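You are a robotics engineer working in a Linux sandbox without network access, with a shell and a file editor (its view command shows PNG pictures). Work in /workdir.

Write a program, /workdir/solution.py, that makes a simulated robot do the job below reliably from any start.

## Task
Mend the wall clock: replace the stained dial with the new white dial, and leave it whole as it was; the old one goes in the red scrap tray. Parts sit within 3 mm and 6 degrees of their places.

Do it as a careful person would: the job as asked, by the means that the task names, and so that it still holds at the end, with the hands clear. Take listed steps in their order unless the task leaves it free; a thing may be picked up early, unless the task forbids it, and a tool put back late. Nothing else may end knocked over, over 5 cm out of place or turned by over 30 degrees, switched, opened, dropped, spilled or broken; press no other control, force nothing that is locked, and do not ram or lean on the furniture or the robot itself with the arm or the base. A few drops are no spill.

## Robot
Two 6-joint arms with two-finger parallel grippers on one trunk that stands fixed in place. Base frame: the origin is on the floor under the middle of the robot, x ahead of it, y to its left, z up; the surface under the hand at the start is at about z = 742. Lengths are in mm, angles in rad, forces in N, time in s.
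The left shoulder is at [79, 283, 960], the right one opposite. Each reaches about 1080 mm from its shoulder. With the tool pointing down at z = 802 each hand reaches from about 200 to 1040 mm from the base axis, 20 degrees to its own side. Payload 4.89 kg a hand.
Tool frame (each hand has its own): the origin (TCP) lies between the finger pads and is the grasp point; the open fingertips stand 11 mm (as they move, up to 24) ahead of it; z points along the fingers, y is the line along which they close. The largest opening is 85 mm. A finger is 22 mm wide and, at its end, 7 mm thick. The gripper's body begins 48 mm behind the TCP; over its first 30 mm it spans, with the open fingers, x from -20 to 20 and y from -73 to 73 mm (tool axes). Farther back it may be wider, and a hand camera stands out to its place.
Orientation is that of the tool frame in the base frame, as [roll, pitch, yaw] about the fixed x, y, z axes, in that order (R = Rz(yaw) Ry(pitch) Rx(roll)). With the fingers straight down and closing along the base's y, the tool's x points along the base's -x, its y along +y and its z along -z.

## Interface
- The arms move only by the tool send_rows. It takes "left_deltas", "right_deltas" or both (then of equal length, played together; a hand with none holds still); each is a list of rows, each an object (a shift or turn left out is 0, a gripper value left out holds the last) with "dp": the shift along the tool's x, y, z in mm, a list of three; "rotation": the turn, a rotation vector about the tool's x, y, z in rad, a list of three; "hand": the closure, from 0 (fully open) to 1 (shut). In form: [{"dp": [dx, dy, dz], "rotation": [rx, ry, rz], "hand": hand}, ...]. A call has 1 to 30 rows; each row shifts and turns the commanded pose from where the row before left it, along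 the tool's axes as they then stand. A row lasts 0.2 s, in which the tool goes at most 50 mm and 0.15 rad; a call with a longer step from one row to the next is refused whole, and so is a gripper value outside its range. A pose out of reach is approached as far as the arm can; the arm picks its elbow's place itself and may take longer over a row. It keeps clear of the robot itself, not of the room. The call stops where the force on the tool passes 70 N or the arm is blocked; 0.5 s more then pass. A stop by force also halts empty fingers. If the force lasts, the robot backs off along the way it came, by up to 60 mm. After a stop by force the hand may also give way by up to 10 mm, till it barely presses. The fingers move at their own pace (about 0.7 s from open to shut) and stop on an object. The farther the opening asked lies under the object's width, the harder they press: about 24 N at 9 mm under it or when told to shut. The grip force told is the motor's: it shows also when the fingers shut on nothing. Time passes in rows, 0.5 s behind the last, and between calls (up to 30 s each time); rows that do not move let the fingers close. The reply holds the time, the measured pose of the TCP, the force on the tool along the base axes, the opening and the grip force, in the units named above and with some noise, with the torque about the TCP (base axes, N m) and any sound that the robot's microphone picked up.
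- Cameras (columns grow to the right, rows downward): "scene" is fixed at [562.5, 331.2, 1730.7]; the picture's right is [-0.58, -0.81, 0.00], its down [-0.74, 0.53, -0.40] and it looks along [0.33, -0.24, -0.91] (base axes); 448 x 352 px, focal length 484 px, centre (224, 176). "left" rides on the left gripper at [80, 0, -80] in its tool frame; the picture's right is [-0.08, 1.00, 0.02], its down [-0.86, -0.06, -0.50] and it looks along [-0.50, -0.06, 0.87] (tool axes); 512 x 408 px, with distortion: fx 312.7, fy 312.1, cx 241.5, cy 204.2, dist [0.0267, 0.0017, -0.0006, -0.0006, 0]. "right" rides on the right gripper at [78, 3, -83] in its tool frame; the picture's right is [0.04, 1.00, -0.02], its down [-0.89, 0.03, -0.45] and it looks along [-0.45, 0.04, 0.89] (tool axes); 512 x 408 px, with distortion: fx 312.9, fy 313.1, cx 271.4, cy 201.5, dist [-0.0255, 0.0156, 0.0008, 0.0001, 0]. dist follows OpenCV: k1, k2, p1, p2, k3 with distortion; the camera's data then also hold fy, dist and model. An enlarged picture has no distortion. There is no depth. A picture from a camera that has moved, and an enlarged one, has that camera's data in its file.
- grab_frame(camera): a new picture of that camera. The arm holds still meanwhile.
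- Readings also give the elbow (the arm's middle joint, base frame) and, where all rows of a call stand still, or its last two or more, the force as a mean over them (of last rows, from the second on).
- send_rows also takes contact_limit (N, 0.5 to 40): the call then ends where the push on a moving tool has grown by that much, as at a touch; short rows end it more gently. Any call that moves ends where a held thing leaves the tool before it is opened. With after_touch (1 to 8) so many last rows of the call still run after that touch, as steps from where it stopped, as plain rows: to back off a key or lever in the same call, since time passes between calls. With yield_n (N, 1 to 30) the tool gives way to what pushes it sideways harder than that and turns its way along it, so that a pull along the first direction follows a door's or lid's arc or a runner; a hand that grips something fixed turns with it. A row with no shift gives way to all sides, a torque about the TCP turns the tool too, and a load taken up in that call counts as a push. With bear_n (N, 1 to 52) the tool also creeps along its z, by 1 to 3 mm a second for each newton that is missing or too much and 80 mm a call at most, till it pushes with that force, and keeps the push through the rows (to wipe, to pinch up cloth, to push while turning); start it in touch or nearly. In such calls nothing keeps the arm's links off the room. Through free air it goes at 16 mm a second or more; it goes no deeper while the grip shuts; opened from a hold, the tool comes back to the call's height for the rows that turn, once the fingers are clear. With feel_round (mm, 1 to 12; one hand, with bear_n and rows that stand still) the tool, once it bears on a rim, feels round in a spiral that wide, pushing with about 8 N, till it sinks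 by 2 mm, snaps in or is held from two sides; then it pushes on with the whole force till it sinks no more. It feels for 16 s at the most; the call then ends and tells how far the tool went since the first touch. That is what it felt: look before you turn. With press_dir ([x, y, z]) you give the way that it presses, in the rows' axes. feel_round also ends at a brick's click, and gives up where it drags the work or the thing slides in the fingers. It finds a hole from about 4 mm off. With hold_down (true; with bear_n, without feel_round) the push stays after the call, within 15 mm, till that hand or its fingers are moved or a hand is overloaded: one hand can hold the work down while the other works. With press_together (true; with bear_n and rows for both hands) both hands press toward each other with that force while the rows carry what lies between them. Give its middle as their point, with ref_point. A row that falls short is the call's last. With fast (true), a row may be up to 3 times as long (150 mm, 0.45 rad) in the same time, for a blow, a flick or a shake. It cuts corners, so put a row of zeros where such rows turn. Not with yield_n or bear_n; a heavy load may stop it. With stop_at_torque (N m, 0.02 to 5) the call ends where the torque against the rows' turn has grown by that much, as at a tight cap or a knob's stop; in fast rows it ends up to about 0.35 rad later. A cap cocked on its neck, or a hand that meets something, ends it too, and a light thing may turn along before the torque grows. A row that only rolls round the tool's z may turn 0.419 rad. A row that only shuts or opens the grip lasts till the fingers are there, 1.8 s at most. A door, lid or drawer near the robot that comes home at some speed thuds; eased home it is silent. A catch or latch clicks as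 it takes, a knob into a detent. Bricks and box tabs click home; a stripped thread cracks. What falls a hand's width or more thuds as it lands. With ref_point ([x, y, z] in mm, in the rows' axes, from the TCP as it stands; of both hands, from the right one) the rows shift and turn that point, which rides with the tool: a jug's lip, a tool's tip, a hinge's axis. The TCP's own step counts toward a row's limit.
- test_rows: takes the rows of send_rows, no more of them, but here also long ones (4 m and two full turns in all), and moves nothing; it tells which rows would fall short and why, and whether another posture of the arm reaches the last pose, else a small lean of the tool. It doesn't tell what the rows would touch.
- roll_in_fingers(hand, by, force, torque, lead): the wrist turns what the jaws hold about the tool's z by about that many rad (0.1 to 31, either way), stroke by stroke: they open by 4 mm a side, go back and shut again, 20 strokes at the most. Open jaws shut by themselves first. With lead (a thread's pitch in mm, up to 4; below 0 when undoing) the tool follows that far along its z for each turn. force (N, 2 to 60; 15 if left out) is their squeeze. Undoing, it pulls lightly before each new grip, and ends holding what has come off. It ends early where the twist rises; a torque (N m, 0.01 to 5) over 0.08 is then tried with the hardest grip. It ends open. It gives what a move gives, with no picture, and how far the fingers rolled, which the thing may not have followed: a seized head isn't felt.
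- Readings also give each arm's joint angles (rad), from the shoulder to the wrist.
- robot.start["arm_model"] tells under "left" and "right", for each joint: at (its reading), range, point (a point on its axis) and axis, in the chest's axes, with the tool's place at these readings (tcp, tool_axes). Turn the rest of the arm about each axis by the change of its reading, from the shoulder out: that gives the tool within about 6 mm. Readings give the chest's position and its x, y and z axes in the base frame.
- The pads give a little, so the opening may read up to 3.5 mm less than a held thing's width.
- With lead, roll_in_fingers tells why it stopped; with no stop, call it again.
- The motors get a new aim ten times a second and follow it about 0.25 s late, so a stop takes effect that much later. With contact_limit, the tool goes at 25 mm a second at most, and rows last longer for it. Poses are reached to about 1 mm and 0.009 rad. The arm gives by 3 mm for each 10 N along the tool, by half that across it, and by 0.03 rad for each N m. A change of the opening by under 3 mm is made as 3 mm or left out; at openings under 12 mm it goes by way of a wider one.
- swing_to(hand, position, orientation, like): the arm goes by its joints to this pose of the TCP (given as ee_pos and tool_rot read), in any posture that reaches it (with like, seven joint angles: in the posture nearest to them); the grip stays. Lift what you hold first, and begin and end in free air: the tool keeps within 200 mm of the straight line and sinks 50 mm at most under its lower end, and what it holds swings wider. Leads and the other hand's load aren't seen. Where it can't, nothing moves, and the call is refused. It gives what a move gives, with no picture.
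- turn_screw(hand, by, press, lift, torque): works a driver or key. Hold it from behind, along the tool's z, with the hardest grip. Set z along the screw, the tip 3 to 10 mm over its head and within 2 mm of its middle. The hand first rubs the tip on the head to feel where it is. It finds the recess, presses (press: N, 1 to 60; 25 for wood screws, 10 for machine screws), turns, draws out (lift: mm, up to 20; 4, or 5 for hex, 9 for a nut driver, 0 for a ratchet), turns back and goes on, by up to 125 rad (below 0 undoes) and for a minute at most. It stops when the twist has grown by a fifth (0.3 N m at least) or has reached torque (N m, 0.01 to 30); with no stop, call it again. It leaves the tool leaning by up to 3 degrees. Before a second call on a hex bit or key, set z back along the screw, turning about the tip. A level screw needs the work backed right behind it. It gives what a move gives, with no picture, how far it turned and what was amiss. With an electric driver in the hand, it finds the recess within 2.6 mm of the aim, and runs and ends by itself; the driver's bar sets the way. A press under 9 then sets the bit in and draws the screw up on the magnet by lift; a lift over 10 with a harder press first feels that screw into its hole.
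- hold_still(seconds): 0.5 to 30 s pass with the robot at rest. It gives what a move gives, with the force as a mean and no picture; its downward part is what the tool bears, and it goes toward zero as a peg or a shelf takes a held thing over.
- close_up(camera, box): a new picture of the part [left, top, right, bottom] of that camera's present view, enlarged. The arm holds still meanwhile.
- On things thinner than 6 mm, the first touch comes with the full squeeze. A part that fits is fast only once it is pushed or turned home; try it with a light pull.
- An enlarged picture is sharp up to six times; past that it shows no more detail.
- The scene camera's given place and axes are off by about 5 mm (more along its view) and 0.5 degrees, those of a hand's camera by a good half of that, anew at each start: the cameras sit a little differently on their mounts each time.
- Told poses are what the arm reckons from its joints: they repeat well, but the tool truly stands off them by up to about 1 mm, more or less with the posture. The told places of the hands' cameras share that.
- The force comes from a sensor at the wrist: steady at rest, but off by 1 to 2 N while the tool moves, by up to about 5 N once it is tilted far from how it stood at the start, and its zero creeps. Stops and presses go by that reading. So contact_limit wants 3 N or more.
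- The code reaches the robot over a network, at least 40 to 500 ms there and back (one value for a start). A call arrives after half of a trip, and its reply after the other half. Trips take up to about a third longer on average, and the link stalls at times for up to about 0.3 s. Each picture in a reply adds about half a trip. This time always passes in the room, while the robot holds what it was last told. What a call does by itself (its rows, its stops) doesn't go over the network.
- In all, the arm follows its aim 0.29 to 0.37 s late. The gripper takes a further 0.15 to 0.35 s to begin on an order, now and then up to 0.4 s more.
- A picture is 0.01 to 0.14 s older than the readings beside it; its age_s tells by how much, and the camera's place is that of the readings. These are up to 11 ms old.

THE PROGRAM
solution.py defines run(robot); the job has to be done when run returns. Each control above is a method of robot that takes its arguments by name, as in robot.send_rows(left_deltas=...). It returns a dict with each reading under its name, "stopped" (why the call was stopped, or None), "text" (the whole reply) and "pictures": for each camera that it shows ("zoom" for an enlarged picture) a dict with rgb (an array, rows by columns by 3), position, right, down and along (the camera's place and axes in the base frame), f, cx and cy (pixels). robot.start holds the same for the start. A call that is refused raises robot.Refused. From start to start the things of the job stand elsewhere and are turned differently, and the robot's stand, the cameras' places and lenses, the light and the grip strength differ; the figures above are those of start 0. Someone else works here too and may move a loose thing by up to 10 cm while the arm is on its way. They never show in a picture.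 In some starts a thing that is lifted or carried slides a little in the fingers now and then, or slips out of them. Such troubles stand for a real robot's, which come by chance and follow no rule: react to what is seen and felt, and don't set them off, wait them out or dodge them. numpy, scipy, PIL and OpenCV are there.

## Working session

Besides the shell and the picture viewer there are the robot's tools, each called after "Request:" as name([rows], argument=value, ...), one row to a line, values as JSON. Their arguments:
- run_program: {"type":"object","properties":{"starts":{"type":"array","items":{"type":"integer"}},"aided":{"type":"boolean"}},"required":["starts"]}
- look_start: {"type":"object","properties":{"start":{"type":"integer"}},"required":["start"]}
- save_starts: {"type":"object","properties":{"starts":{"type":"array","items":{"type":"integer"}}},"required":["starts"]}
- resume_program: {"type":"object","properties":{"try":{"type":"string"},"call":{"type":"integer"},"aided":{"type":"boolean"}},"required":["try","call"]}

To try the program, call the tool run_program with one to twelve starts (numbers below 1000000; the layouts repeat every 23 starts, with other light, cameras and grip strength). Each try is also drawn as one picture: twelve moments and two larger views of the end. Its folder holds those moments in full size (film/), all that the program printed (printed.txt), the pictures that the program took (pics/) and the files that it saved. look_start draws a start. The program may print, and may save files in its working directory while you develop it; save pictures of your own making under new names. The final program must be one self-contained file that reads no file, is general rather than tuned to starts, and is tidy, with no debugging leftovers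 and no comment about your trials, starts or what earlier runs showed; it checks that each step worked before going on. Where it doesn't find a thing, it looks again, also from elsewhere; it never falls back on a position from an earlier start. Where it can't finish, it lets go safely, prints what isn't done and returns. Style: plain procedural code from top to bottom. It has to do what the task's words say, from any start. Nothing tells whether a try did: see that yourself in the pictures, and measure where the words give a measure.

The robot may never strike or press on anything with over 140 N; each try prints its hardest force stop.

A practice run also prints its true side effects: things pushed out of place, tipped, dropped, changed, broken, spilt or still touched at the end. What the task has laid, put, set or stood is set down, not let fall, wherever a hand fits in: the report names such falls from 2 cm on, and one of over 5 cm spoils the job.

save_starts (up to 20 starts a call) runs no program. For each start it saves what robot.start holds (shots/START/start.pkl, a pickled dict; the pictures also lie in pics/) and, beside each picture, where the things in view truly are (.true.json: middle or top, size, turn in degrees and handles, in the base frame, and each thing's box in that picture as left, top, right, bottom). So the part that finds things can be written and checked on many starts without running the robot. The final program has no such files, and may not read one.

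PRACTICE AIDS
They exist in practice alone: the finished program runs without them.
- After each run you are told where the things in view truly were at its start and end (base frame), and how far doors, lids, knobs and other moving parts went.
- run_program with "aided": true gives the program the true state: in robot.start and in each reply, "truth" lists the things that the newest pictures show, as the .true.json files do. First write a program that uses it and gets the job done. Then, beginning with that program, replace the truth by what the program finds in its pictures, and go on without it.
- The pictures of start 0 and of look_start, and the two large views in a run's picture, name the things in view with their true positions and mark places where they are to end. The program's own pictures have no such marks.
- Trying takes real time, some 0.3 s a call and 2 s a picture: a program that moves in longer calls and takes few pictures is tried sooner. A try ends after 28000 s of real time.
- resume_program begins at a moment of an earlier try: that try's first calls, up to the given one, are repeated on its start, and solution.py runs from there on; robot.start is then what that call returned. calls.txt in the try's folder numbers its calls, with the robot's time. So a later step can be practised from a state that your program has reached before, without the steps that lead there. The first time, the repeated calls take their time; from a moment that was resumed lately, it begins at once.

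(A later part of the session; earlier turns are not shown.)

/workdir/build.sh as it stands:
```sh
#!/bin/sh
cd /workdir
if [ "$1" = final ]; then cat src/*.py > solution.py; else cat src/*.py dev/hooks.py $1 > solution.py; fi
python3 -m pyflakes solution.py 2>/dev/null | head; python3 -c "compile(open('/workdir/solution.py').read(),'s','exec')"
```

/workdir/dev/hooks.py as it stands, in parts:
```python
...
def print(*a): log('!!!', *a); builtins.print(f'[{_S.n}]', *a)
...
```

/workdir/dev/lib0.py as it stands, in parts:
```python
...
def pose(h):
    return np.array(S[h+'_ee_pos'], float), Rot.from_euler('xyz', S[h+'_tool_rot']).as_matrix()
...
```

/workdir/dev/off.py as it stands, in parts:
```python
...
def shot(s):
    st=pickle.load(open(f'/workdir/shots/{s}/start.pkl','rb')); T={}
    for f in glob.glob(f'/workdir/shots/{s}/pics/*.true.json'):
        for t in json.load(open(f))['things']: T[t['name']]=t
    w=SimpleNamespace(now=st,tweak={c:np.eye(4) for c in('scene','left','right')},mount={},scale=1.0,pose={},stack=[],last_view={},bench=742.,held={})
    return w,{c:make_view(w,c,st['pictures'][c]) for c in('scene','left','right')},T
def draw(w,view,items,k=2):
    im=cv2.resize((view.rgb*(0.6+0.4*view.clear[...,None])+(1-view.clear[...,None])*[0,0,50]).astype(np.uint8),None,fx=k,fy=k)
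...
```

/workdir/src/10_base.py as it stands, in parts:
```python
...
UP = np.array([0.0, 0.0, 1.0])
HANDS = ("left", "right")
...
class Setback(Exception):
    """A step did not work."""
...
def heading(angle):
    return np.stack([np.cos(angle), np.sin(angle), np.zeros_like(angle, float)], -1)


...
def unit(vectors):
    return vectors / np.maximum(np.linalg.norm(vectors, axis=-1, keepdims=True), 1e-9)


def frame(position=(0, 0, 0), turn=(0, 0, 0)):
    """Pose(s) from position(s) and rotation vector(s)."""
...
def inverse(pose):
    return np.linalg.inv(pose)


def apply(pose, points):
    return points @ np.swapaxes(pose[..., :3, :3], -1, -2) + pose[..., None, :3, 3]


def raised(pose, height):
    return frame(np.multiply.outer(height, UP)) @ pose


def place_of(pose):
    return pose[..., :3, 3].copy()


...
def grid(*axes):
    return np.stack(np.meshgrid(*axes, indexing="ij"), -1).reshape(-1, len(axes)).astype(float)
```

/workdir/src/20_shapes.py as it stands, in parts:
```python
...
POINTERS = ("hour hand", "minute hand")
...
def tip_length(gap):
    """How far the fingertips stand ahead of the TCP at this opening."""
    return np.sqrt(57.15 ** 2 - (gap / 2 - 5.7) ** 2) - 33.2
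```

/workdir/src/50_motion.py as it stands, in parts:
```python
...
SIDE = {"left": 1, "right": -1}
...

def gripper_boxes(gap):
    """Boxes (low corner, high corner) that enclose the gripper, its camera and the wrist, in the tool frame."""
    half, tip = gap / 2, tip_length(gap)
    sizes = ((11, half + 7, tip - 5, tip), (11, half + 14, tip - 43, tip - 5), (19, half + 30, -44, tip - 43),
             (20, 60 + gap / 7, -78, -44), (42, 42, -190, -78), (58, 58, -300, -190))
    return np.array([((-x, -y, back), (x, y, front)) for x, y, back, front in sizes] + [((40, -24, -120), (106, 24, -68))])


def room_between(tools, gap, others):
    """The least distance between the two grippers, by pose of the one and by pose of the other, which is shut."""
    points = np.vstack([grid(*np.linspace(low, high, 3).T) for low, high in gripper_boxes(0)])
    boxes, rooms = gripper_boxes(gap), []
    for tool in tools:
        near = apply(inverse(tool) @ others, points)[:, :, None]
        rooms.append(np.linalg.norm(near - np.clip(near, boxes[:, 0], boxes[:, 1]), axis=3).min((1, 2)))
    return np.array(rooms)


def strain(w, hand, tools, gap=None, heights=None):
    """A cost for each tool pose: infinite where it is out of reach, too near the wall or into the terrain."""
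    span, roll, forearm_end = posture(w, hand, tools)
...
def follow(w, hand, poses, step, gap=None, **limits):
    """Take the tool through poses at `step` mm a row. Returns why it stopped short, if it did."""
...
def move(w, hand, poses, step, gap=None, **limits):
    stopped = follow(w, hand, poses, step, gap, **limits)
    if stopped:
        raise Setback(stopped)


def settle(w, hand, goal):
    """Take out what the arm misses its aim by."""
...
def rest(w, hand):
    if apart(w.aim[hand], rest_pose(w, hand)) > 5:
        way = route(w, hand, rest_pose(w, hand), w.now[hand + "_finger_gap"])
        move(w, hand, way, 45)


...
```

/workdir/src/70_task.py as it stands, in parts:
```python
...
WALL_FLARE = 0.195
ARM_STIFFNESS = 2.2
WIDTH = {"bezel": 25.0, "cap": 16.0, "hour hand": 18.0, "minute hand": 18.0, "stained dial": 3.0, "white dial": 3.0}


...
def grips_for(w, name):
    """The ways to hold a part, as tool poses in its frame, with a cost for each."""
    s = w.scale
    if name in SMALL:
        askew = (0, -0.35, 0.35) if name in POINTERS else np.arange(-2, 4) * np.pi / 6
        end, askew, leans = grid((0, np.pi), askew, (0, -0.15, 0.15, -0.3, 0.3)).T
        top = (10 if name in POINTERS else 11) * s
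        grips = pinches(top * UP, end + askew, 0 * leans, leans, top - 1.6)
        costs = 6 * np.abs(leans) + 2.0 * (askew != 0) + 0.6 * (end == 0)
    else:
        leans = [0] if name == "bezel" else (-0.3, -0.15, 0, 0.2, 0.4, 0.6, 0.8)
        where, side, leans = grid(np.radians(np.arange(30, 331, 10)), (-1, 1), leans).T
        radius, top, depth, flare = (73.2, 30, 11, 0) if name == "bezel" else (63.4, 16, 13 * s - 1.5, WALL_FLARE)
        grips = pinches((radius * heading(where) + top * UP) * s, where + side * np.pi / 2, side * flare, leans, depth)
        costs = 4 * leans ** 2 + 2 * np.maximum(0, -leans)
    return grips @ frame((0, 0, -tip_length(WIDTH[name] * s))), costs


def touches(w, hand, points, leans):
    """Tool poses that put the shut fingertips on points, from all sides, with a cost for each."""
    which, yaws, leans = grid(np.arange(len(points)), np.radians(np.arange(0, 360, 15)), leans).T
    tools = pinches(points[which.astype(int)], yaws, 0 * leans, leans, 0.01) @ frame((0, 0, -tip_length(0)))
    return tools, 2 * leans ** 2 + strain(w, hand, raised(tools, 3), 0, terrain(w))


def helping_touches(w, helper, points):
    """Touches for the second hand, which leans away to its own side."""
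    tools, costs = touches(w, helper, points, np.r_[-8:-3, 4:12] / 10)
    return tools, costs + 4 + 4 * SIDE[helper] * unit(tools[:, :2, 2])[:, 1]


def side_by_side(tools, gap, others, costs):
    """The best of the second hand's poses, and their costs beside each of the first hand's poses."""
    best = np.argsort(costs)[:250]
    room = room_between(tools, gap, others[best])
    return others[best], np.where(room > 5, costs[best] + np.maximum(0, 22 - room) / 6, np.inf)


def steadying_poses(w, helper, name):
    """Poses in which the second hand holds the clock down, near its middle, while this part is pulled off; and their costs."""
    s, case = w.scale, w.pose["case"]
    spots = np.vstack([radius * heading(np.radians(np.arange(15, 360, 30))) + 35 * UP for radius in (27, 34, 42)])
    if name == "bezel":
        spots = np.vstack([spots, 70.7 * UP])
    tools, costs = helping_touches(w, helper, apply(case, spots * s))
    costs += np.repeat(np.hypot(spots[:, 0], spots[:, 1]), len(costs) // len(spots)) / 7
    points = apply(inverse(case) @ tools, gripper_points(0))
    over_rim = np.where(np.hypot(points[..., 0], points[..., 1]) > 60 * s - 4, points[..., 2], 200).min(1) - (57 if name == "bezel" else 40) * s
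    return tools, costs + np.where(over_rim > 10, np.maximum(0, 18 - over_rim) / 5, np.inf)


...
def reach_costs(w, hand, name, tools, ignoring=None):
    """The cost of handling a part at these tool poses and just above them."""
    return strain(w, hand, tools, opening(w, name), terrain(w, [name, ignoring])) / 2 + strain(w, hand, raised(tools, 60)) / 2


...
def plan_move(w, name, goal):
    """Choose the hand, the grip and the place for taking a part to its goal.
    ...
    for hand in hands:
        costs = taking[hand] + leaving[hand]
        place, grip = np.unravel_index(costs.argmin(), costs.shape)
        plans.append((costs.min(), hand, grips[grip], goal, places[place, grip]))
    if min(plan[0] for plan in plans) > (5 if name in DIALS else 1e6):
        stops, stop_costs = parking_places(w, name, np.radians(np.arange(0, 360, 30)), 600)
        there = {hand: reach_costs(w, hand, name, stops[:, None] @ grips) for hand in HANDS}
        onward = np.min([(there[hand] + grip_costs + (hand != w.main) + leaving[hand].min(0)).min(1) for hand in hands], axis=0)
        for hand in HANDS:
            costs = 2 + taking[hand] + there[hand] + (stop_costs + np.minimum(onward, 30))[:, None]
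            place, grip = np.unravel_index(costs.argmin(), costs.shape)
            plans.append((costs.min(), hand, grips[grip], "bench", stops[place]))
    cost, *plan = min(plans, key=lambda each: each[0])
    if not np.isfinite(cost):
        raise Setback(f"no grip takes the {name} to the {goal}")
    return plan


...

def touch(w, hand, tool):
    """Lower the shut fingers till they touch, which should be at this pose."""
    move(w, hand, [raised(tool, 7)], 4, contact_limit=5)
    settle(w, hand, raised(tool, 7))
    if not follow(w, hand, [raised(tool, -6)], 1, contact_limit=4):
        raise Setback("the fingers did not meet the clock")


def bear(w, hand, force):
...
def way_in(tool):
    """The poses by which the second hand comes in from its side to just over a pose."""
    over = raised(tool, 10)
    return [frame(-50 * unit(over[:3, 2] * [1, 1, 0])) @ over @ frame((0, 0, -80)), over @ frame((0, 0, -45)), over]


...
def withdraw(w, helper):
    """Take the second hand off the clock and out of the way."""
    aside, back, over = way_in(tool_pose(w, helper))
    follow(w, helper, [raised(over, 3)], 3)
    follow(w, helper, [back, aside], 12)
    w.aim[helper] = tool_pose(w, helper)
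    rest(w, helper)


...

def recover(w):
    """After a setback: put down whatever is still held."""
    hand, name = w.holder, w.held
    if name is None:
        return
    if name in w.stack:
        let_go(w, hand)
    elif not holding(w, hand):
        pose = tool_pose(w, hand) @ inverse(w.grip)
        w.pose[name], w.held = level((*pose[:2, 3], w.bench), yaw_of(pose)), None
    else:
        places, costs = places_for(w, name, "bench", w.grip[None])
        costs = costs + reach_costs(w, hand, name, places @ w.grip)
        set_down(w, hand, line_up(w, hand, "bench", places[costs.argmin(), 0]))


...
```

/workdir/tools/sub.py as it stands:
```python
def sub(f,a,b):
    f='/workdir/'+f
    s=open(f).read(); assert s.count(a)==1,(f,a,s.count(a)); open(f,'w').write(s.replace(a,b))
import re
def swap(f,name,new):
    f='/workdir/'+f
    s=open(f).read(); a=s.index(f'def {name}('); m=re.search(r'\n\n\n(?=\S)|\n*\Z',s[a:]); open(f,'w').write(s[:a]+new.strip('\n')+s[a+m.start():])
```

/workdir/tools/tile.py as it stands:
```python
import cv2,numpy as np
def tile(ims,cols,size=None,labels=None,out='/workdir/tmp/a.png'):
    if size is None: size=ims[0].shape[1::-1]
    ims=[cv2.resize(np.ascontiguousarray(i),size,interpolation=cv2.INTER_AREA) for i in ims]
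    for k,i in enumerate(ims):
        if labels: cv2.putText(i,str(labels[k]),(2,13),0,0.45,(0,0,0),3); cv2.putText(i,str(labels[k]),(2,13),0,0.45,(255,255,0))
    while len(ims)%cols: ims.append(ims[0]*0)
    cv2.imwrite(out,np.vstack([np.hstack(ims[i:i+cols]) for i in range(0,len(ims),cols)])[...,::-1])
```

```bash
cd /workdir
python3 - <<'E'
import sys; sys.path.insert(0,'tools')
from sub import *
swap('src/50_motion.py','gripper_boxes','''
def gripper_boxes(gap):
    """Boxes (low corner, high corner) that enclose the gripper, its camera and the wrist, in the tool frame."""
    half, tip = gap / 2, tip_length(gap)
    sizes = ((11, half + 7, tip - 5, tip), (11, half + 14, tip - 43, tip - 5), (19, half + 30, -44, tip - 43),
             (20, 60 + gap / 7, -78, -44), (51, 22, -190, -78), (40, 40, -190, -78), (22, 51, -190, -78), (58, 58, -300, -190))
    return np.array([((-x, -y, back), (x, y, front)) for x, y, back, front in sizes] + [((40, -24, -120), (106, 24, -68))])
''')
swap('src/50_motion.py','room_between','''
def room_between(tools, gap, others):
    """The least distance between the two grippers, by pose of the one and by pose of the other, which is shut."""
    rooms = np.full((len(tools), len(others)), np.inf)
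    between = inverse(tools)[:, None] @ others
    for poses, moved, fixed in ((between, 0, gap), (inverse(between), gap, 0)):
        points = np.vstack([grid(*np.linspace(low, high, 3).T[:2], high[2:]) for low, high in gripper_boxes(moved)])
        points = apply(poses.astype(np.float32), points.astype(np.float32))
        for low, high in gripper_boxes(fixed).astype(np.float32):
            rooms = np.minimum(rooms, np.linalg.norm(points - np.clip(points, low, high), axis=3).min(2))
    return rooms
''')
swap('src/70_task.py','helping_touches','''
def helping_touches(w, helper, points):
    """Touches for the second hand, which leans away to its own side."""
    tools, costs = touches(w, helper, points, np.r_[-9:-5, 6:12] / 10)
    return tools, costs + 4 + 4 * SIDE[helper] * unit(tools[:, :2, 2])[:, 1]
''')
swap('src/70_task.py','side_by_side','''
def side_by_side(tools, gap, others, costs):
    """The best of the second hand's poses, and their costs beside each of the first hand's poses."""
    best = np.argsort(costs)[:40000 // max(len(tools), 20)]
    room = room_between(tools, gap, raised(others[best], HOVER))
    return others[best], np.where(room > 4, costs[best] + np.maximum(0, 16 - room) / 3, np.inf)
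''')
sub('src/70_task.py','ARM_STIFFNESS = 2.2\n','ARM_STIFFNESS = 2.2\nHOVER = 4.0\n')
sub('src/70_task.py','for radius in (27, 34, 42)])','for radius in (32, 38, 45)])')
swap('src/70_task.py','touch','''
def touch(w, hand, tool):
    """Lower the shut fingers till they touch, which should be at this pose."""
    move(w, hand, [raised(tool, HOVER)], 4, contact_limit=5)
    settle(w, hand, raised(tool, HOVER))
    if not follow(w, hand, [raised(tool, -7)], 1, contact_limit=4):
        raise Setback("the fingers did not meet the clock")
''')
sub('src/70_task.py','over = raised(tool, 10)','over = raised(tool, HOVER)')
sub('src/70_task.py','follow(w, helper, [raised(over, 3)], 3)','follow(w, helper, [raised(over, 2)], 3)')
E
cat dev/t2.py
```

```text
from off import *
ims=[]
for s in range(12):
    w0,V,T=shot(s); t=time.time()
    w=new_world(SimpleNamespace(start=w0.now)); w.mount=w0.mount
    for h in HANDS: align_to_fingers(w,h,[V[h]])
    ok=spot_clock(w,V['scene']); e=place_of(w.pose['case'])[:2]-T['cream bezel']['centre'][:2]; es=w.scale-T['cream bezel']['size'][0]/174
    w.scale=T['clock case']['size'][1]/229.3; w.bench=T['clock case']['foot_top_z'][0]
    w.pose['case']=level((*T['cream bezel']['centre'][:2],w.bench),np.radians(T['clock case']['yaw']+90)); w.pose.update({n:seat_of(w,n) for n in w.stack})
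    w.main = min(HANDS, key=lambda hand: np.linalg.norm(place_of(w.pose["case"]) - w.shoulder[hand]))
    align_scene_camera(w,V['scene'])
    ok2=spot_tray(w,V['scene']) or spot_tray(w,V['left'])
    tr=T.get('scrap'); d=T['white dial']; y=np.radians(d['yaw']+90)
    w.pose['white dial']=level(np.array([*d['centre'][:2],w.bench])-5*heading(y),y)
    map_bench(w,list(V.values()))
    print(s,end=' ')
    if 0: print(s,ok,e.round(),f'{es:.3f}',ok2,(place_of(w.pose['tray'])[:2]-tr['top'][:2]).round(),w.tray_size.round(),np.array(tr['size'])+6,round((np.degrees(yaw_of(w.pose['tray']))-tr['yaw']+45)%90-45,1),f'{time.time()-t:.1f}s',end=' | ')
    im=flatten(V['scene'],map_plane(w.bench))[0]
    for name,goal in [("bezel", "bench"), ("cap", "bench"), ("minute hand", "bench"), ("hour hand", "bench"),("stained dial", "tray"), ("white dial", "clock"), ("hour hand", "clock"), ("minute hand", "clock"),("cap", "clock"), ("bezel", "clock")]:
      try:
        for k in range(3):
            hand,grip,g2,place=plan_move(w,name,goal)
            if name in DIALS or abs(grip[2,0])>0.01: print(name[:5],hand[0],g2,f'{grip[2,0]:.1f}',end='; ')
            if name in CLICKING and name in w.stack:
                P,(c,)=side_by_side((w.pose[name]@grip)[None],20,*steadying_poses(w,OTHER[hand],name)); p=P[c.argmin()]
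                print(f'[{name} {hand[0]} {place_of(w.pose["case"])[:2]} c{c.min():.1f} lean{np.arcsin(p[2,0]):.1f} room{room_between((w.pose[name]@grip)[None],20,p[None])[0,0]:.0f} at{apply(inverse(w.pose["case"])@p,np.array([[-10.5,0,23.7]]))[0].round()} dir{np.degrees(np.arctan2(p[1,2],p[0,2])):.0f} span{posture(w,OTHER[hand],p)[0]:.0f}]',end=' ')
            if name in w.stack: w.stack.remove(name)
            if name=='white dial' and g2=='clock': H=terrain(w)-w.bench
            w.pose[name]=place
            if g2=='clock': w.stack.append(name)
            if g2==goal: break
      except Setback as e: print('!!',e,end=';')
    print(f'{time.time()-t:.1f}s')
    im[...,1]=np.where((H>0)&(w.clutter==0),im[...,1]*.5+120,im[...,1]); im[...,2]=np.where(w.clutter>0,255,im[...,2]); im[...,0]=np.where(w.clutter>100,0,im[...,0])
    im[np.abs(np.minimum(inside_border(w.front,MAP_CELLS),inside_border(w.wall,MAP_CELLS)))<2.5]=(255,255,0)
    ims.append(im[::-1,::-1].astype(np.uint8))
tile(ims,4,labels=list(range(12)))
```

```bash
cd /workdir && python3 - <<'E'
import sys; sys.path.insert(0,'tools')
from sub import *
sub('src/70_task.py','''    spots = np.vstack([radius * heading(np.radians(np.arange(15, 360, 30))) + 35 * UP for radius in (32, 38, 45)])
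''','''    between_pointers = heading(np.radians(np.r_[45:250:25, 295, 320]))
    spots = np.vstack([radius * between_pointers + 35 * UP for radius in (32, 38, 45)])
''')
E
cd dev; python3 t2.py
```

```text
0 [bezel l [854.  44.] c1.8 lean0.9 room19 at[-0.  0. 74.] dir90 span727] cap l bench -0.1; [cap l [854.  44.] c8.1 lean-0.6 room21 at[ 13. -27.  48.] dir105 span781] stain l tray 0.0; white r clock 0.4; 6.9s
1 [bezel l [890. 165.] c2.2 lean0.9 room19 at[-0.  0. 73.] dir75 span778] cap l bench -0.1; [cap l [890. 165.] c8.1 lean-0.6 room17 at[-21. -25.  48.] dir75 span763] stain l tray 0.0; white l bench 0.0; white l clock 0.0; 10.2s
2 [bezel r [821. -47.] c2.5 lean1.0 room18 at[ 0. -0. 68.] dir-90 span692] cap r bench -0.1; [cap r [821. -47.] c8.2 lean-0.6 room16 at[-1. 26. 46.] dir-90 span705] stain l tray 0.0; white r clock 0.0; 6.7s
3 [bezel l [849. 141.] c2.6 lean1.0 room18 at[-0.  0. 68.] dir90 span758] cap l bench -0.1; [cap l [849. 141.] c7.8 lean-0.6 room17 at[ 11. -24.  46.] dir90 span765] stain l tray 0.0; white l clock 0.0; 6.6s
4 [bezel l [841. 129.] c1.9 lean0.9 room20 at[ 0.  0. 75.] dir90 span749] cap l bench -0.1; [cap l [841. 129.] c7.6 lean-0.6 room19 at[-18. -26.  49.] dir90 span740] stain l tray 0.0; white r bench 0.0; white l clock 0.0; 10.7s
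5 [bezel l [769. 165.] c2.7 lean1.1 room19 at[-0.  0. 67.] dir90 span698] cap l bench -0.1; [cap l [769. 165.] c8.4 lean-0.6 room16 at[ 11. -23.  45.] dir105 span750] stain l tray 0.0; white l clock 0.4; 6.6s
6 [bezel l [803. 122.] c2.4 lean1.0 room19 at[-0.  0. 70.] dir90 span707] cap l bench -0.1; [cap l [803. 122.] c8.3 lean-0.6 room17 at[ 13. -24.  46.] dir105 span765] stain l tray 0.0; white l clock 0.0; 6.7s
7 [bezel l [847. 167.] c1.9 lean-0.7 room17 at[ 6. 15. 89.] dir75 span760] cap l bench 0.1; [cap l [847. 167.] c10.8 lean1.0 room15 at[-20. -44.  38.] dir75 span705] stain l tray 0.0; white r clock 0.0; 6.7s
8 [bezel l [803. 170.] c1.9 lean0.9 room20 at[-0.  0. 75.] dir90 span735] cap l bench -0.1; [cap l [803. 170.] c8.2 lean-0.6 room21 at[ 14. -27.  49.] dir105 span785] stain l tray 0.0; white l clock 0.0; 7.2s
9 [bezel l [737. 224.] c2.3 lean1.0 room19 at[ 0.  0. 71.] dir90 span704] cap l bench 0.3; [cap l [737. 224.] c9.8 lean-0.6 room10 at[ -9. -27.  47.] dir60 span662] stain l tray 0.0; white l clock 0.0; 6.7s
10 [bezel l [722. 254.] c2.7 lean1.1 room19 at[ 0.  0. 67.] dir90 span712] cap l bench 0.3; [cap l [722. 254.] c10.2 lean-0.6 room8 at[-10. -24.  45.] dir75 span690] stain l tray 0.0; white l clock 0.0; 6.9s
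11 [bezel l [806. 245.] c2.4 lean1.0 room19 at[ 0.  0. 70.] dir90 span774] cap l bench 0.3; [cap l [806. 245.] c9.6 lean-0.6 room9 at[-10. -26.  47.] dir75 span751] stain l tray 0.0; white l clock 0.0; 6.7s
```

```bash
cd /workdir/dev && python3 - <<'E'
s=open('t2.py').read()
a=s.index('ims=[]'); b=s.index("    print(s,end=' ')")
body=s[a:b].split('\n')[2:]
open('off.py','a').write('def world(s):\n'+'\n'.join(body)+'    return w\n')
E
cat > t5.py <<'E'
from off import *
for s in (9,7):
    w=world(s); hand,grip,g,place=plan_move(w,'bezel','bench'); w.stack.remove('bezel'); w.pose['bezel']=place
    print(place_of(place),w.wall)
    grips,gc=grips_for(w,'cap'); t=w.pose['cap']@grips
    rc=reach_costs(w,'left','cap',t); P,c=side_by_side(t,16,*steadying_poses(w,'right','cap'))
    tot=gc+rc+c.min(1)
    for i in list(np.argsort(tot)[:4])+list(np.argsort(gc+c.min(1))[:4]): print(i,t[i,:3,0],gc[i],rc[i].round(2),c[i].min().round(2),P[c[i].argmin()][2,0].round(2))
E
python3 t5.py
```

```text
[616. 416. 747.] (array([ 0.17, -0.99, -0.  ]), np.float64(-647.9539728922782))
44 [-0.95 -0.07  0.3 ] 1.7999999999999998 0.02 9.6 -0.56
33 [-0.53  0.79 -0.3 ] 3.8 0.12 7.72 -0.56
21 [ 0.43  0.89 -0.15] 3.5 0.25 7.95 -0.56
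26 [-0.07  0.99 -0.15] 3.5 0.18 8.03 -0.56
44 [-0.95 -0.07  0.3 ] 1.7999999999999998 0.02 9.6 -0.56
21 [ 0.43  0.89 -0.15] 3.5 0.25 7.95 -0.56
33 [-0.53  0.79 -0.3 ] 3.8 0.12 7.72 -0.56
26 [-0.07  0.99 -0.15] 3.5 0.18 8.03 -0.56
[772. -52. 740.] (array([ 0.04, -1.  , -0.  ]), np.float64(-601.6181851042696))
26 [-0.14  0.98 -0.15] 3.5 0.17 7.63 -0.56
21 [ 0.37  0.92 -0.15] 3.5 0.23 7.63 -0.56
42 [-0.98 -0.14  0.15] 0.8999999999999999 0.03 10.48 0.84
23 [ 0.36  0.89 -0.3 ] 4.3999999999999995 0.24 7.06 -0.56
44 [-0.95 -0.13  0.3 ] 1.7999999999999998 inf 8.84 -0.56
13 [ 0.95  0.13 -0.3 ] 2.4 inf 8.44 -0.56
11 [ 0.98  0.14 -0.15] 1.5 1.84 9.4 -0.56
26 [-0.14  0.98 -0.15] 3.5 0.17 7.63 -0.56
```

```bash
cd /workdir && python3 - <<'E'
import sys; sys.path.insert(0,'tools')
from sub import *
sub('src/70_task.py','2.0 * (askew != 0) + 0.6 * (end == 0)','(2.0 if name in POINTERS else 0.3) * (askew != 0) + 0.6 * (end == 0)')
sub('src/70_task.py','''    for hand in HANDS:
        rest(w, hand)''','''    recover(w)
    for hand in HANDS:
        rest(w, hand)''')
E
cd dev; python3 t2.py | grep -o 'cap . bench.*span...\]'; cd ..; ./build.sh
```

```text
cap l bench -0.1; [cap l [854.  44.] c8.1 lean-0.6 room21 at[ 13. -27.  48.] dir105 span781]
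cap l bench -0.1; [cap l [890. 165.] c8.1 lean-0.6 room17 at[-21. -25.  48.] dir75 span763]
cap r bench -0.1; [cap r [821. -47.] c8.2 lean-0.6 room16 at[-1. 26. 46.] dir-90 span705]
cap l bench -0.1; [cap l [849. 141.] c7.8 lean-0.6 room17 at[ 11. -24.  46.] dir90 span765]
cap l bench -0.1; [cap l [841. 129.] c7.6 lean-0.6 room19 at[-18. -26.  49.] dir90 span740]
cap l bench -0.1; [cap l [769. 165.] c8.4 lean-0.6 room16 at[ 11. -23.  45.] dir105 span750]
cap l bench -0.1; [cap l [803. 122.] c8.3 lean-0.6 room17 at[ 13. -24.  46.] dir105 span765]
cap l bench -0.1; [cap l [847. 167.] c7.6 lean-0.6 room20 at[-18. -27.  49.] dir90 span762]
cap l bench -0.1; [cap l [803. 170.] c8.2 lean-0.6 room21 at[ 14. -27.  49.] dir105 span785]
cap l bench -0.3; [cap l [737. 224.] c7.7 lean-0.6 room19 at[ 16. -24.  47.] dir105 span763]
cap l bench -0.1; [cap l [722. 254.] c7.8 lean-0.6 room18 at[-10. -24.  45.] dir75 span690]
cap l bench -0.1; [cap l [806. 245.] c7.6 lean-0.6 room20 at[-10. -26.  47.] dir75 span751]
```

Request:
run_program(starts=[0,2,3,4,5,6,7,8,9,10,11], aided=true)

```text
start 0: the program ran to its end; ended at 488 s after 260 calls; force stops 0; side effects: none; picture: runs/015_start0/film.png
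truly, at the start (base frame, mm): clock case middle [869.0, 41.0, 775.0], turned -99.0 degrees; white dial middle [885.0, -181.0, 750.0], turned 91.0 degrees; hour hand middle [852.0, 30.0, 784.0], turned 171.0 degrees; minute hand middle [878.0, 40.0, 794.0], turned -99.0 degrees; brass hand cap middle [854.0, 44.0, 808.0], turned -99.0 degrees; cream bezel middle [854.0, 44.0, 786.0], turned -99.0 degrees; stained dial middle [859.0, 43.0, 784.0], turned -99.0 degrees; scrap top [914.0, 304.0, 746.0], turned -104.0 degrees; red scrap tray middle [914.0, 304.0, 755.0], turned -104.0 degrees; green paint sample middle [648.0, -467.0, 761.0], turned -127.0 degrees
truly, at the end (base frame, mm): clock case middle [869.0, 41.0, 775.0], turned -99.0 degrees; white dial middle [859.0, 42.0, 784.0], turned -99.0 degrees; hour hand middle [852.0, 30.0, 784.0], turned 171.0 degrees; minute hand middle [878.0, 40.0, 794.0], turned -99.0 degrees; brass hand cap middle [854.0, 44.0, 808.0], turned -98.0 degrees; cream bezel middle [854.0, 44.0, 786.0], turned -98.0 degrees; stained dial middle [921.0, 316.0, 754.0], turned -64.0 degrees; scrap top [914.0, 304.0, 746.0], turned -104.0 degrees; green paint sample middle [648.0, -467.0, 761.0], turned -127.0 degrees

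start 2: the program ran to its end; ended at 188 s after 81 calls; force stops 0; side effects: ck cap is still touched; picture: runs/015_start2/film.png
truly, at the start (base frame, mm): clock case middle [835.0, -49.0, 777.0], turned -99.0 degrees; white dial middle [767.0, -277.0, 755.0], turned 170.0 degrees; hour hand middle [819.0, -60.0, 786.0], turned 171.0 degrees; minute hand middle [843.0, -50.0, 795.0], turned -99.0 degrees; brass hand cap middle [821.0, -47.0, 808.0], turned -99.0 degrees; cream bezel middle [821.0, -47.0, 788.0], turned -99.0 degrees; stained dial middle [825.0, -48.0, 786.0], turned -99.0 degrees; scrap top [943.0, 232.0, 751.0], turned -94.0 degrees; green paint sample middle [617.0, -455.0, 769.0], turned -136.0 degrees; fern stamp middle [723.0, -507.0, 759.0], turned -64.0 degrees
truly, at the end (base frame, mm): clock case middle [835.0, -49.0, 777.0], turned -99.0 degrees; white dial middle [767.0, -277.0, 755.0], turned 170.0 degrees; hour hand middle [819.0, -60.0, 786.0], turned 171.0 degrees; minute hand middle [842.0, -50.0, 795.0], turned -99.0 degrees; brass hand cap middle [699.0, -159.0, 758.0], turned -99.0 degrees; cream bezel middle [915.0, -377.0, 762.0], turned -99.0 degrees; stained dial middle [825.0, -48.0, 786.0], turned -100.0 degrees; scrap top [943.0, 232.0, 751.0], turned -94.0 degrees; green paint sample middle [617.0, -455.0, 769.0], turned -136.0 degrees; fern stamp middle [723.0, -507.0, 759.0], turned -64.0 degrees; red scrap tray middle [943.0, 232.0, 759.0], turned -94.0 degrees
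[81] cap: the cap did not come to stand at the right height
[81] cap: the cap cannot be put there as it is held
[81] cap: the cap cannot be put there as it is held
[81] cap: the cap cannot be put there as it is held
[81] cap: the cap cannot be put there as it is held
[81] cap: the cap cannot be put there as it is held
[81] cap: the cap cannot be put there as it is held
[81] Stopped: the cap could not be brought to the bench. Not done: cap to the bench, minute hand to the bench, hour hand to the bench, stained dial to the tray, white dial to the clock, hour hand to the clock, minute hand to the clock, cap to the clock, bezel to the clock
[81] Traceback (most recent call last):
  File "solution.py", line 1592, in run
    try: _run(_Spy(robot))
         ~~~~^^^^^^^^^^^^^
  File "solution.py", line 1511, in run
    recover(w)
    ~~~~~~~^^^
  File "solution.py", line 1465, in recover
    set_down(w, hand, line_up(w, hand, "bench", places[costs.argmin(), 0]))
                      ~~~~~~~^^^^^^^^^^^^^^^^^^^^^^^^^^^^^^^^^^^^^^^^^^^^^
  File "solution.py", line 1570, in outer
    r = inner(w, *a, **k)
  File "solution.py", line 1328, in line_up
    raise Setback(f"the {name} cannot be put there as it is held")
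<run_path>.Setback: the cap cannot be put there as it is held

start 3: the program ran to its end; ended at 464 s after 231 calls; force stops 0; side effects: none; picture: runs/015_start3/film.png
truly, at the start (base frame, mm): clock case middle [862.0, 135.0, 761.0], turned -116.0 degrees; white dial middle [844.0, -112.0, 738.0], turned -142.0 degrees; hour hand middle [843.0, 129.0, 769.0], turned 154.0 degrees; minute hand middle [869.0, 131.0, 779.0], turned -116.0 degrees; brass hand cap middle [849.0, 141.0, 791.0], turned -116.0 degrees; cream bezel middle [849.0, 141.0, 771.0], turned -116.0 degrees; stained dial middle [853.0, 139.0, 769.0], turned -116.0 degrees; scrap top [912.0, 438.0, 735.0], turned -96.0 degrees; green paint sample middle [744.0, -296.0, 752.0], turned -30.0 degrees; fern stamp middle [834.0, -329.0, 742.0], turned -38.0 degrees; blue paint sample middle [671.0, -426.0, 752.0], turned -37.0 degrees; dark wax puck middle [795.0, -425.0, 744.0], turned -130.0 degrees; red scrap tray middle [912.0, 438.0, 744.0], turned -96.0 degrees
truly, at the end (base frame, mm): clock case middle [862.0, 135.0, 761.0], turned -116.0 degrees; white dial middle [844.0, -112.0, 738.0], turned -142.0 degrees; hour hand middle [741.0, -28.0, 735.0], turned 154.0 degrees; minute hand middle [923.0, 274.0, 735.0], turned -116.0 degrees; brass hand cap middle [713.0, 56.0, 738.0], turned -115.0 degrees; cream bezel middle [701.0, 295.0, 746.0], turned -116.0 degrees; stained dial middle [914.0, 452.0, 742.0], turned -65.0 degrees; scrap top [912.0, 438.0, 735.0], turned -96.0 degrees; blue paint sample middle [671.0, -426.0, 752.0], turned -37.0 degrees; green paint sample middle [744.0, -296.0, 752.0], turned -30.0 degrees
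[143] stained dial: the stained dial was not found
[155] stained dial: the stained dial was not found
[167] stained dial: the stained dial was not found
[179] stained dial: the stained dial was not found
[191] stained dial: the stained dial was not found
[218] stained dial: the stained dial was not found
[230] stained dial: the stained dial was not found
[230] Stopped: the stained dial could not be brought to the tray. Not done: stained dial to the tray, white dial to the clock, hour hand to the clock, minute hand to the clock, cap to the clock, bezel to the clock

start 4: the program ran to its end; ended at 574 s after 293 calls; force stops 0; side effects: none; picture: runs/015_start4/film.png
truly, at the start (base frame, mm): clock case middle [856.0, 131.0, 772.0], turned -82.0 degrees; white dial middle [905.0, -155.0, 747.0], turned 100.0 degrees; hour hand middle [843.0, 115.0, 781.0], turned -172.0 degrees; minute hand middle [864.0, 132.0, 792.0], turned -82.0 degrees; brass hand cap middle [841.0, 129.0, 806.0], turned -82.0 degrees; cream bezel middle [841.0, 129.0, 783.0], turned -82.0 degrees; stained dial middle [845.0, 129.0, 781.0], turned -82.0 degrees; scrap top [909.0, 462.0, 743.0], turned -98.0 degrees
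truly, at the end (base frame, mm): clock case middle [852.0, 135.0, 772.0], turned -79.0 degrees; white dial middle [842.0, 132.0, 781.0], turned -79.0 degrees; hour hand middle [840.0, 117.0, 781.0], turned -169.0 degrees; minute hand middle [860.0, 136.0, 792.0], turned -79.0 degrees; brass hand cap middle [837.0, 132.0, 806.0], turned -70.0 degrees; cream bezel middle [837.0, 132.0, 783.0], turned -76.0 degrees; stained dial middle [914.0, 476.0, 751.0], turned -58.0 degrees; scrap top [909.0, 462.0, 743.0], turned -98.0 degrees; green paint sample middle [749.0, -346.0, 760.0], turned -74.0 degrees
truly, parts that move: brown carton left top flap turns from 90 (shut) to 0 (open) degrees: 0 at the start, 0 to 0 on the way, 0 at the end; brown carton left wall turns from 90 (shut) to 0 (open) degrees: 2 at the start, 2 to 2 on the way, 2 at the end; brown carton front top flap turns from 90 (shut) to 0 (open) degrees: 0 at the start, 0 to 0 on the way, 0 at the end

start 5: the program ran to its end; ended at 603 s after 275 calls; force stops 0; side effects: none; picture: runs/015_start5/film.png
truly, at the start (base frame, mm): clock case middle [782.0, 162.0, 766.0], turned -100.0 degrees; white dial middle [986.0, -15.0, 744.0], turned 113.0 degrees; minute hand middle [789.0, 161.0, 784.0], turned -100.0 degrees; brass hand cap middle [769.0, 165.0, 796.0], turned -100.0 degrees; cream bezel middle [769.0, 165.0, 776.0], turned -100.0 degrees; stained dial middle [773.0, 164.0, 774.0], turned -100.0 degrees; scrap top [787.0, 432.0, 740.0], turned -116.0 degrees; red scrap tray middle [787.0, 432.0, 748.0], turned -116.0 degrees; green paint sample middle [717.0, -319.0, 757.0], turned -76.0 degrees
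truly, at the end (base frame, mm): clock case middle [782.0, 162.0, 766.0], turned -99.0 degrees; white dial middle [772.0, 163.0, 774.0], turned -100.0 degrees; hour hand middle [767.0, 151.0, 774.0], turned 171.0 degrees; minute hand middle [789.0, 160.0, 784.0], turned -100.0 degrees; brass hand cap middle [768.0, 164.0, 796.0], turned -98.0 degrees; cream bezel middle [768.0, 164.0, 776.0], turned -102.0 degrees; stained dial middle [792.0, 438.0, 748.0], turned -76.0 degrees; scrap top [787.0, 432.0, 740.0], turned -116.0 degrees; green paint sample middle [717.0, -319.0, 757.0], turned -76.0 degrees
[231] bezel: the fingers missed the bezel

start 6: the program ran to its end; ended at 399 s after 207 calls; force stops 0; side effects: none; picture: runs/015_start6/film.png
truly, at the start (base frame, mm): clock case middle [817.0, 121.0, 763.0], turned -94.0 degrees; white dial middle [831.0, -143.0, 739.0], turned 54.0 degrees; hour hand middle [802.0, 109.0, 771.0], turned 176.0 degrees; minute hand middle [825.0, 121.0, 781.0], turned -94.0 degrees; brass hand cap middle [803.0, 122.0, 794.0], turned -94.0 degrees; cream bezel middle [803.0, 122.0, 773.0], turned -94.0 degrees; stained dial middle [807.0, 122.0, 771.0], turned -94.0 degrees; scrap top [861.0, 385.0, 736.0], turned -76.0 degrees; green paint sample middle [725.0, -343.0, 752.0], turned -35.0 degrees
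truly, at the end (base frame, mm): clock case middle [817.0, 121.0, 763.0], turned -93.0 degrees; white dial middle [831.0, -143.0, 739.0], turned 54.0 degrees; hour hand middle [663.0, 19.0, 736.0], turned 177.0 degrees; minute hand middle [925.0, 235.0, 736.0], turned -94.0 degrees; brass hand cap middle [735.0, -28.0, 739.0], turned -89.0 degrees; cream bezel middle [652.0, 285.0, 747.0], turned -91.0 degrees; stained dial middle [861.0, 390.0, 744.0], turned -86.0 degrees; scrap top [861.0, 385.0, 736.0], turned -76.0 degrees; green paint sample middle [725.0, -343.0, 752.0], turned -35.0 degrees
[134] stained dial: the stained dial was not found
[146] stained dial: the stained dial was not found
[158] stained dial: the stained dial was not found
[170] stained dial: the stained dial was not found
[182] stained dial: the stained dial was not found
[194] stained dial: the stained dial was not found
[206] stained dial: the stained dial was not found
[206] Stopped: the stained dial could not be brought to the tray. Not done: stained dial to the tray, white dial to the clock, hour hand to the clock, minute hand to the clock, cap to the clock, bezel to the clock

start 7: the program ran to its end; ended at 521 s after 263 calls; force stops 0; side effects: none; picture: runs/015_start7/film.png
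truly, at the start (base frame, mm): clock case middle [863.0, 170.0, 774.0], turned -82.0 degrees; white dial middle [960.0, -95.0, 749.0], turned -52.0 degrees; hour hand middle [849.0, 153.0, 783.0], turned -172.0 degrees; minute hand middle [871.0, 171.0, 794.0], turned -82.0 degrees; brass hand cap middle [847.0, 167.0, 808.0], turned -82.0 degrees; cream bezel middle [847.0, 167.0, 785.0], turned -82.0 degrees; stained dial middle [852.0, 168.0, 783.0], turned -82.0 degrees; scrap top [889.0, 409.0, 744.0], turned -95.0 degrees
truly, at the end (base frame, mm): clock case middle [863.0, 170.0, 774.0], turned -82.0 degrees; white dial middle [853.0, 168.0, 783.0], turned -82.0 degrees; hour hand middle [850.0, 153.0, 783.0], turned -172.0 degrees; minute hand middle [871.0, 171.0, 794.0], turned -81.0 degrees; brass hand cap middle [848.0, 168.0, 808.0], turned -82.0 degrees; cream bezel middle [848.0, 168.0, 785.0], turned -83.0 degrees; stained dial middle [896.0, 417.0, 752.0], turned -55.0 degrees; scrap top [889.0, 409.0, 744.0], turned -95.0 degrees

start 8: the program ran to its end; ended at 97 s after 38 calls; force stops 0; side effects: none; picture: runs/015_start8/film.png
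truly, at the start (base frame, mm): clock case middle [818.0, 169.0, 768.0], turned -96.0 degrees; white dial middle [881.0, -100.0, 743.0], turned 30.0 degrees; hour hand middle [801.0, 156.0, 777.0], turned 174.0 degrees; minute hand middle [826.0, 168.0, 788.0], turned -96.0 degrees; brass hand cap middle [803.0, 170.0, 802.0], turned -96.0 degrees; cream bezel middle [803.0, 170.0, 779.0], turned -96.0 degrees; stained dial middle [807.0, 170.0, 777.0], turned -96.0 degrees; scrap top [842.0, 459.0, 739.0], turned -80.0 degrees; green paint sample middle [718.0, -333.0, 757.0], turned -35.0 degrees; blue paint sample middle [730.0, -425.0, 757.0], turned -56.0 degrees; fern stamp middle [884.0, -307.0, 748.0], turned -1.0 degrees
truly, at the end (base frame, mm): clock case middle [818.0, 168.0, 768.0], turned -96.0 degrees; white dial middle [881.0, -100.0, 743.0], turned 30.0 degrees; hour hand middle [801.0, 156.0, 777.0], turned 175.0 degrees; minute hand middle [826.0, 168.0, 788.0], turned -95.0 degrees; brass hand cap middle [802.0, 170.0, 802.0], turned -96.0 degrees; cream bezel middle [806.0, 184.0, 783.0], turned -95.0 degrees; stained dial middle [807.0, 170.0, 777.0], turned -96.0 degrees; scrap top [842.0, 459.0, 739.0], turned -80.0 degrees; green paint sample middle [718.0, -333.0, 757.0], turned -35.0 degrees
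[37] bezel: stopped in row 2 (left hand): the held thing left the tool; the commanded pose is now the measured one
[37] bezel: no grip takes the bezel to the bench
[37] bezel: no grip takes the bezel to the bench
[37] bezel: no grip takes the bezel to the bench
[37] bezel: no grip takes the bezel to the bench
[37] bezel: no grip takes the bezel to the bench
[37] bezel: no grip takes the bezel to the bench
[37] Stopped: the bezel could not be brought to the bench. Not done: bezel to the bench, cap to the bench, minute hand to the bench, hour hand to the bench, stained dial to the tray, white dial to the clock, hour hand to the clock, minute hand to the clock, cap to the clock, bezel to the clock

start 9: the program ran to its end; ended at 508 s after 258 calls; force stops 0; side effects: none; picture: runs/015_start9/film.png
truly, at the start (base frame, mm): clock case middle [752.0, 225.0, 779.0], turned -86.0 degrees; white dial middle [862.0, 33.0, 755.0], turned -141.0 degrees; hour hand middle [738.0, 211.0, 787.0], turned -176.0 degrees; minute hand middle [760.0, 226.0, 797.0], turned -86.0 degrees; brass hand cap middle [737.0, 224.0, 810.0], turned -86.0 degrees; cream bezel middle [737.0, 224.0, 789.0], turned -86.0 degrees; stained dial middle [741.0, 225.0, 787.0], turned -86.0 degrees; scrap top [807.0, 468.0, 751.0], turned -87.0 degrees; green paint sample middle [735.0, -187.0, 766.0], turned -47.0 degrees; red scrap tray middle [807.0, 468.0, 760.0], turned -87.0 degrees; fern stamp middle [845.0, -180.0, 760.0], turned -6.0 degrees
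truly, at the end (base frame, mm): clock case middle [752.0, 225.0, 779.0], turned -85.0 degrees; white dial middle [741.0, 224.0, 787.0], turned -85.0 degrees; hour hand middle [738.0, 211.0, 787.0], turned -176.0 degrees; minute hand middle [759.0, 226.0, 797.0], turned -85.0 degrees; brass hand cap middle [737.0, 224.0, 810.0], turned -81.0 degrees; cream bezel middle [737.0, 224.0, 789.0], turned -86.0 degrees; stained dial middle [819.0, 481.0, 759.0], turned -47.0 degrees; scrap top [807.0, 468.0, 751.0], turned -87.0 degrees; green paint sample middle [735.0, -187.0, 766.0], turned -47.0 degrees

start 10: the program ran to its end; ended at 540 s after 295 calls; force stops 0; side effects: none; picture: runs/015_start10/film.png
truly, at the start (base frame, mm): clock case middle [735.0, 257.0, 768.0], turned -76.0 degrees; white dial middle [974.0, 75.0, 746.0], turned 38.0 degrees; hour hand middle [725.0, 242.0, 777.0], turned -166.0 degrees; minute hand middle [743.0, 259.0, 786.0], turned -76.0 degrees; brass hand cap middle [722.0, 254.0, 798.0], turned -76.0 degrees; cream bezel middle [722.0, 254.0, 779.0], turned -76.0 degrees; stained dial middle [726.0, 255.0, 777.0], turned -76.0 degrees; scrap top [737.0, 553.0, 743.0], turned -89.0 degrees; red scrap tray middle [737.0, 553.0, 751.0], turned -89.0 degrees; green paint sample middle [719.0, -209.0, 759.0], turned -127.0 degrees; fern stamp middle [845.0, -175.0, 751.0], turned -14.0 degrees
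truly, at the end (base frame, mm): clock case middle [734.0, 257.0, 768.0], turned -74.0 degrees; white dial middle [724.0, 254.0, 780.0], turned -76.0 degrees; hour hand middle [619.0, 392.0, 743.0], turned -166.0 degrees; minute hand middle [913.0, 338.0, 743.0], turned -76.0 degrees; brass hand cap middle [820.0, 381.0, 746.0], turned -79.0 degrees; cream bezel middle [797.0, 57.0, 754.0], turned -76.0 degrees; stained dial middle [736.0, 561.0, 750.0], turned -50.0 degrees; scrap top [737.0, 553.0, 743.0], turned -89.0 degrees; green paint sample middle [719.0, -209.0, 759.0], turned -127.0 degrees
truly, parts that move: brown carton left bottom flap turns from 90 (shut) to 0 (open) degrees: 0 at the start, 0 to 0 on the way, 0 at the end; brown carton left wall turns from 90 (shut) to 0 (open) degrees: 2 at the start, 2 to 2 on the way, 2 at the end; brown carton front bottom flap turns from 90 (shut) to 0 (open) degrees: 0 at the start, 0 to 0 on the way, 0 at the end
[155] white dial: the white dial did not go down to its seat
[184] white dial: the white dial does not sit true
[206] white dial: the white dial does not sit true
[227] white dial: the white dial does not sit true
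[250] white dial: the white dial does not sit true
[272] white dial: the white dial does not sit true
[294] white dial: the white dial does not sit true
[294] Stopped: the white dial could not be brought to the clock. Not done: white dial to the clock, hour hand to the clock, minute hand to the clock, cap to the clock, bezel to the clock

start 11: the program ran to its end; ended at 566 s after 285 calls; force stops 0; side effects: none; picture: runs/015_start11/film.png
truly, at the start (base frame, mm): clock case middle [820.0, 248.0, 779.0], turned -75.0 degrees; white dial middle [752.0, -31.0, 755.0], turned 128.0 degrees; hour hand middle [809.0, 232.0, 787.0], turned -165.0 degrees; minute hand middle [828.0, 250.0, 797.0], turned -75.0 degrees; brass hand cap middle [806.0, 245.0, 810.0], turned -75.0 degrees; cream bezel middle [806.0, 245.0, 789.0], turned -75.0 degrees; stained dial middle [810.0, 246.0, 787.0], turned -75.0 degrees; scrap top [775.0, 489.0, 751.0], turned -99.0 degrees; red scrap tray middle [775.0, 489.0, 760.0], turned -99.0 degrees; green paint sample middle [678.0, -217.0, 769.0], turned -69.0 degrees
truly, at the end (base frame, mm): clock case middle [818.0, 250.0, 779.0], turned -74.0 degrees; white dial middle [808.0, 247.0, 787.0], turned -75.0 degrees; hour hand middle [807.0, 233.0, 787.0], turned -165.0 degrees; minute hand middle [825.0, 251.0, 797.0], turned -76.0 degrees; brass hand cap middle [804.0, 246.0, 810.0], turned -76.0 degrees; cream bezel middle [804.0, 246.0, 789.0], turned -75.0 degrees; stained dial middle [781.0, 502.0, 759.0], turned -49.0 degrees; scrap top [775.0, 489.0, 751.0], turned -99.0 degrees; blue paint sample middle [638.0, -334.0, 769.0], turned -66.0 degrees; green paint sample middle [678.0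, -217.0, 769.0], turned -69.0 degrees
truly, parts that move: brown carton left wall turns from 90 (shut) to 0 (open) degrees: 2 at the start, 2 to 2 on the way, 2 at the end
[148] white dial: the white dial did not go down to its seat
```

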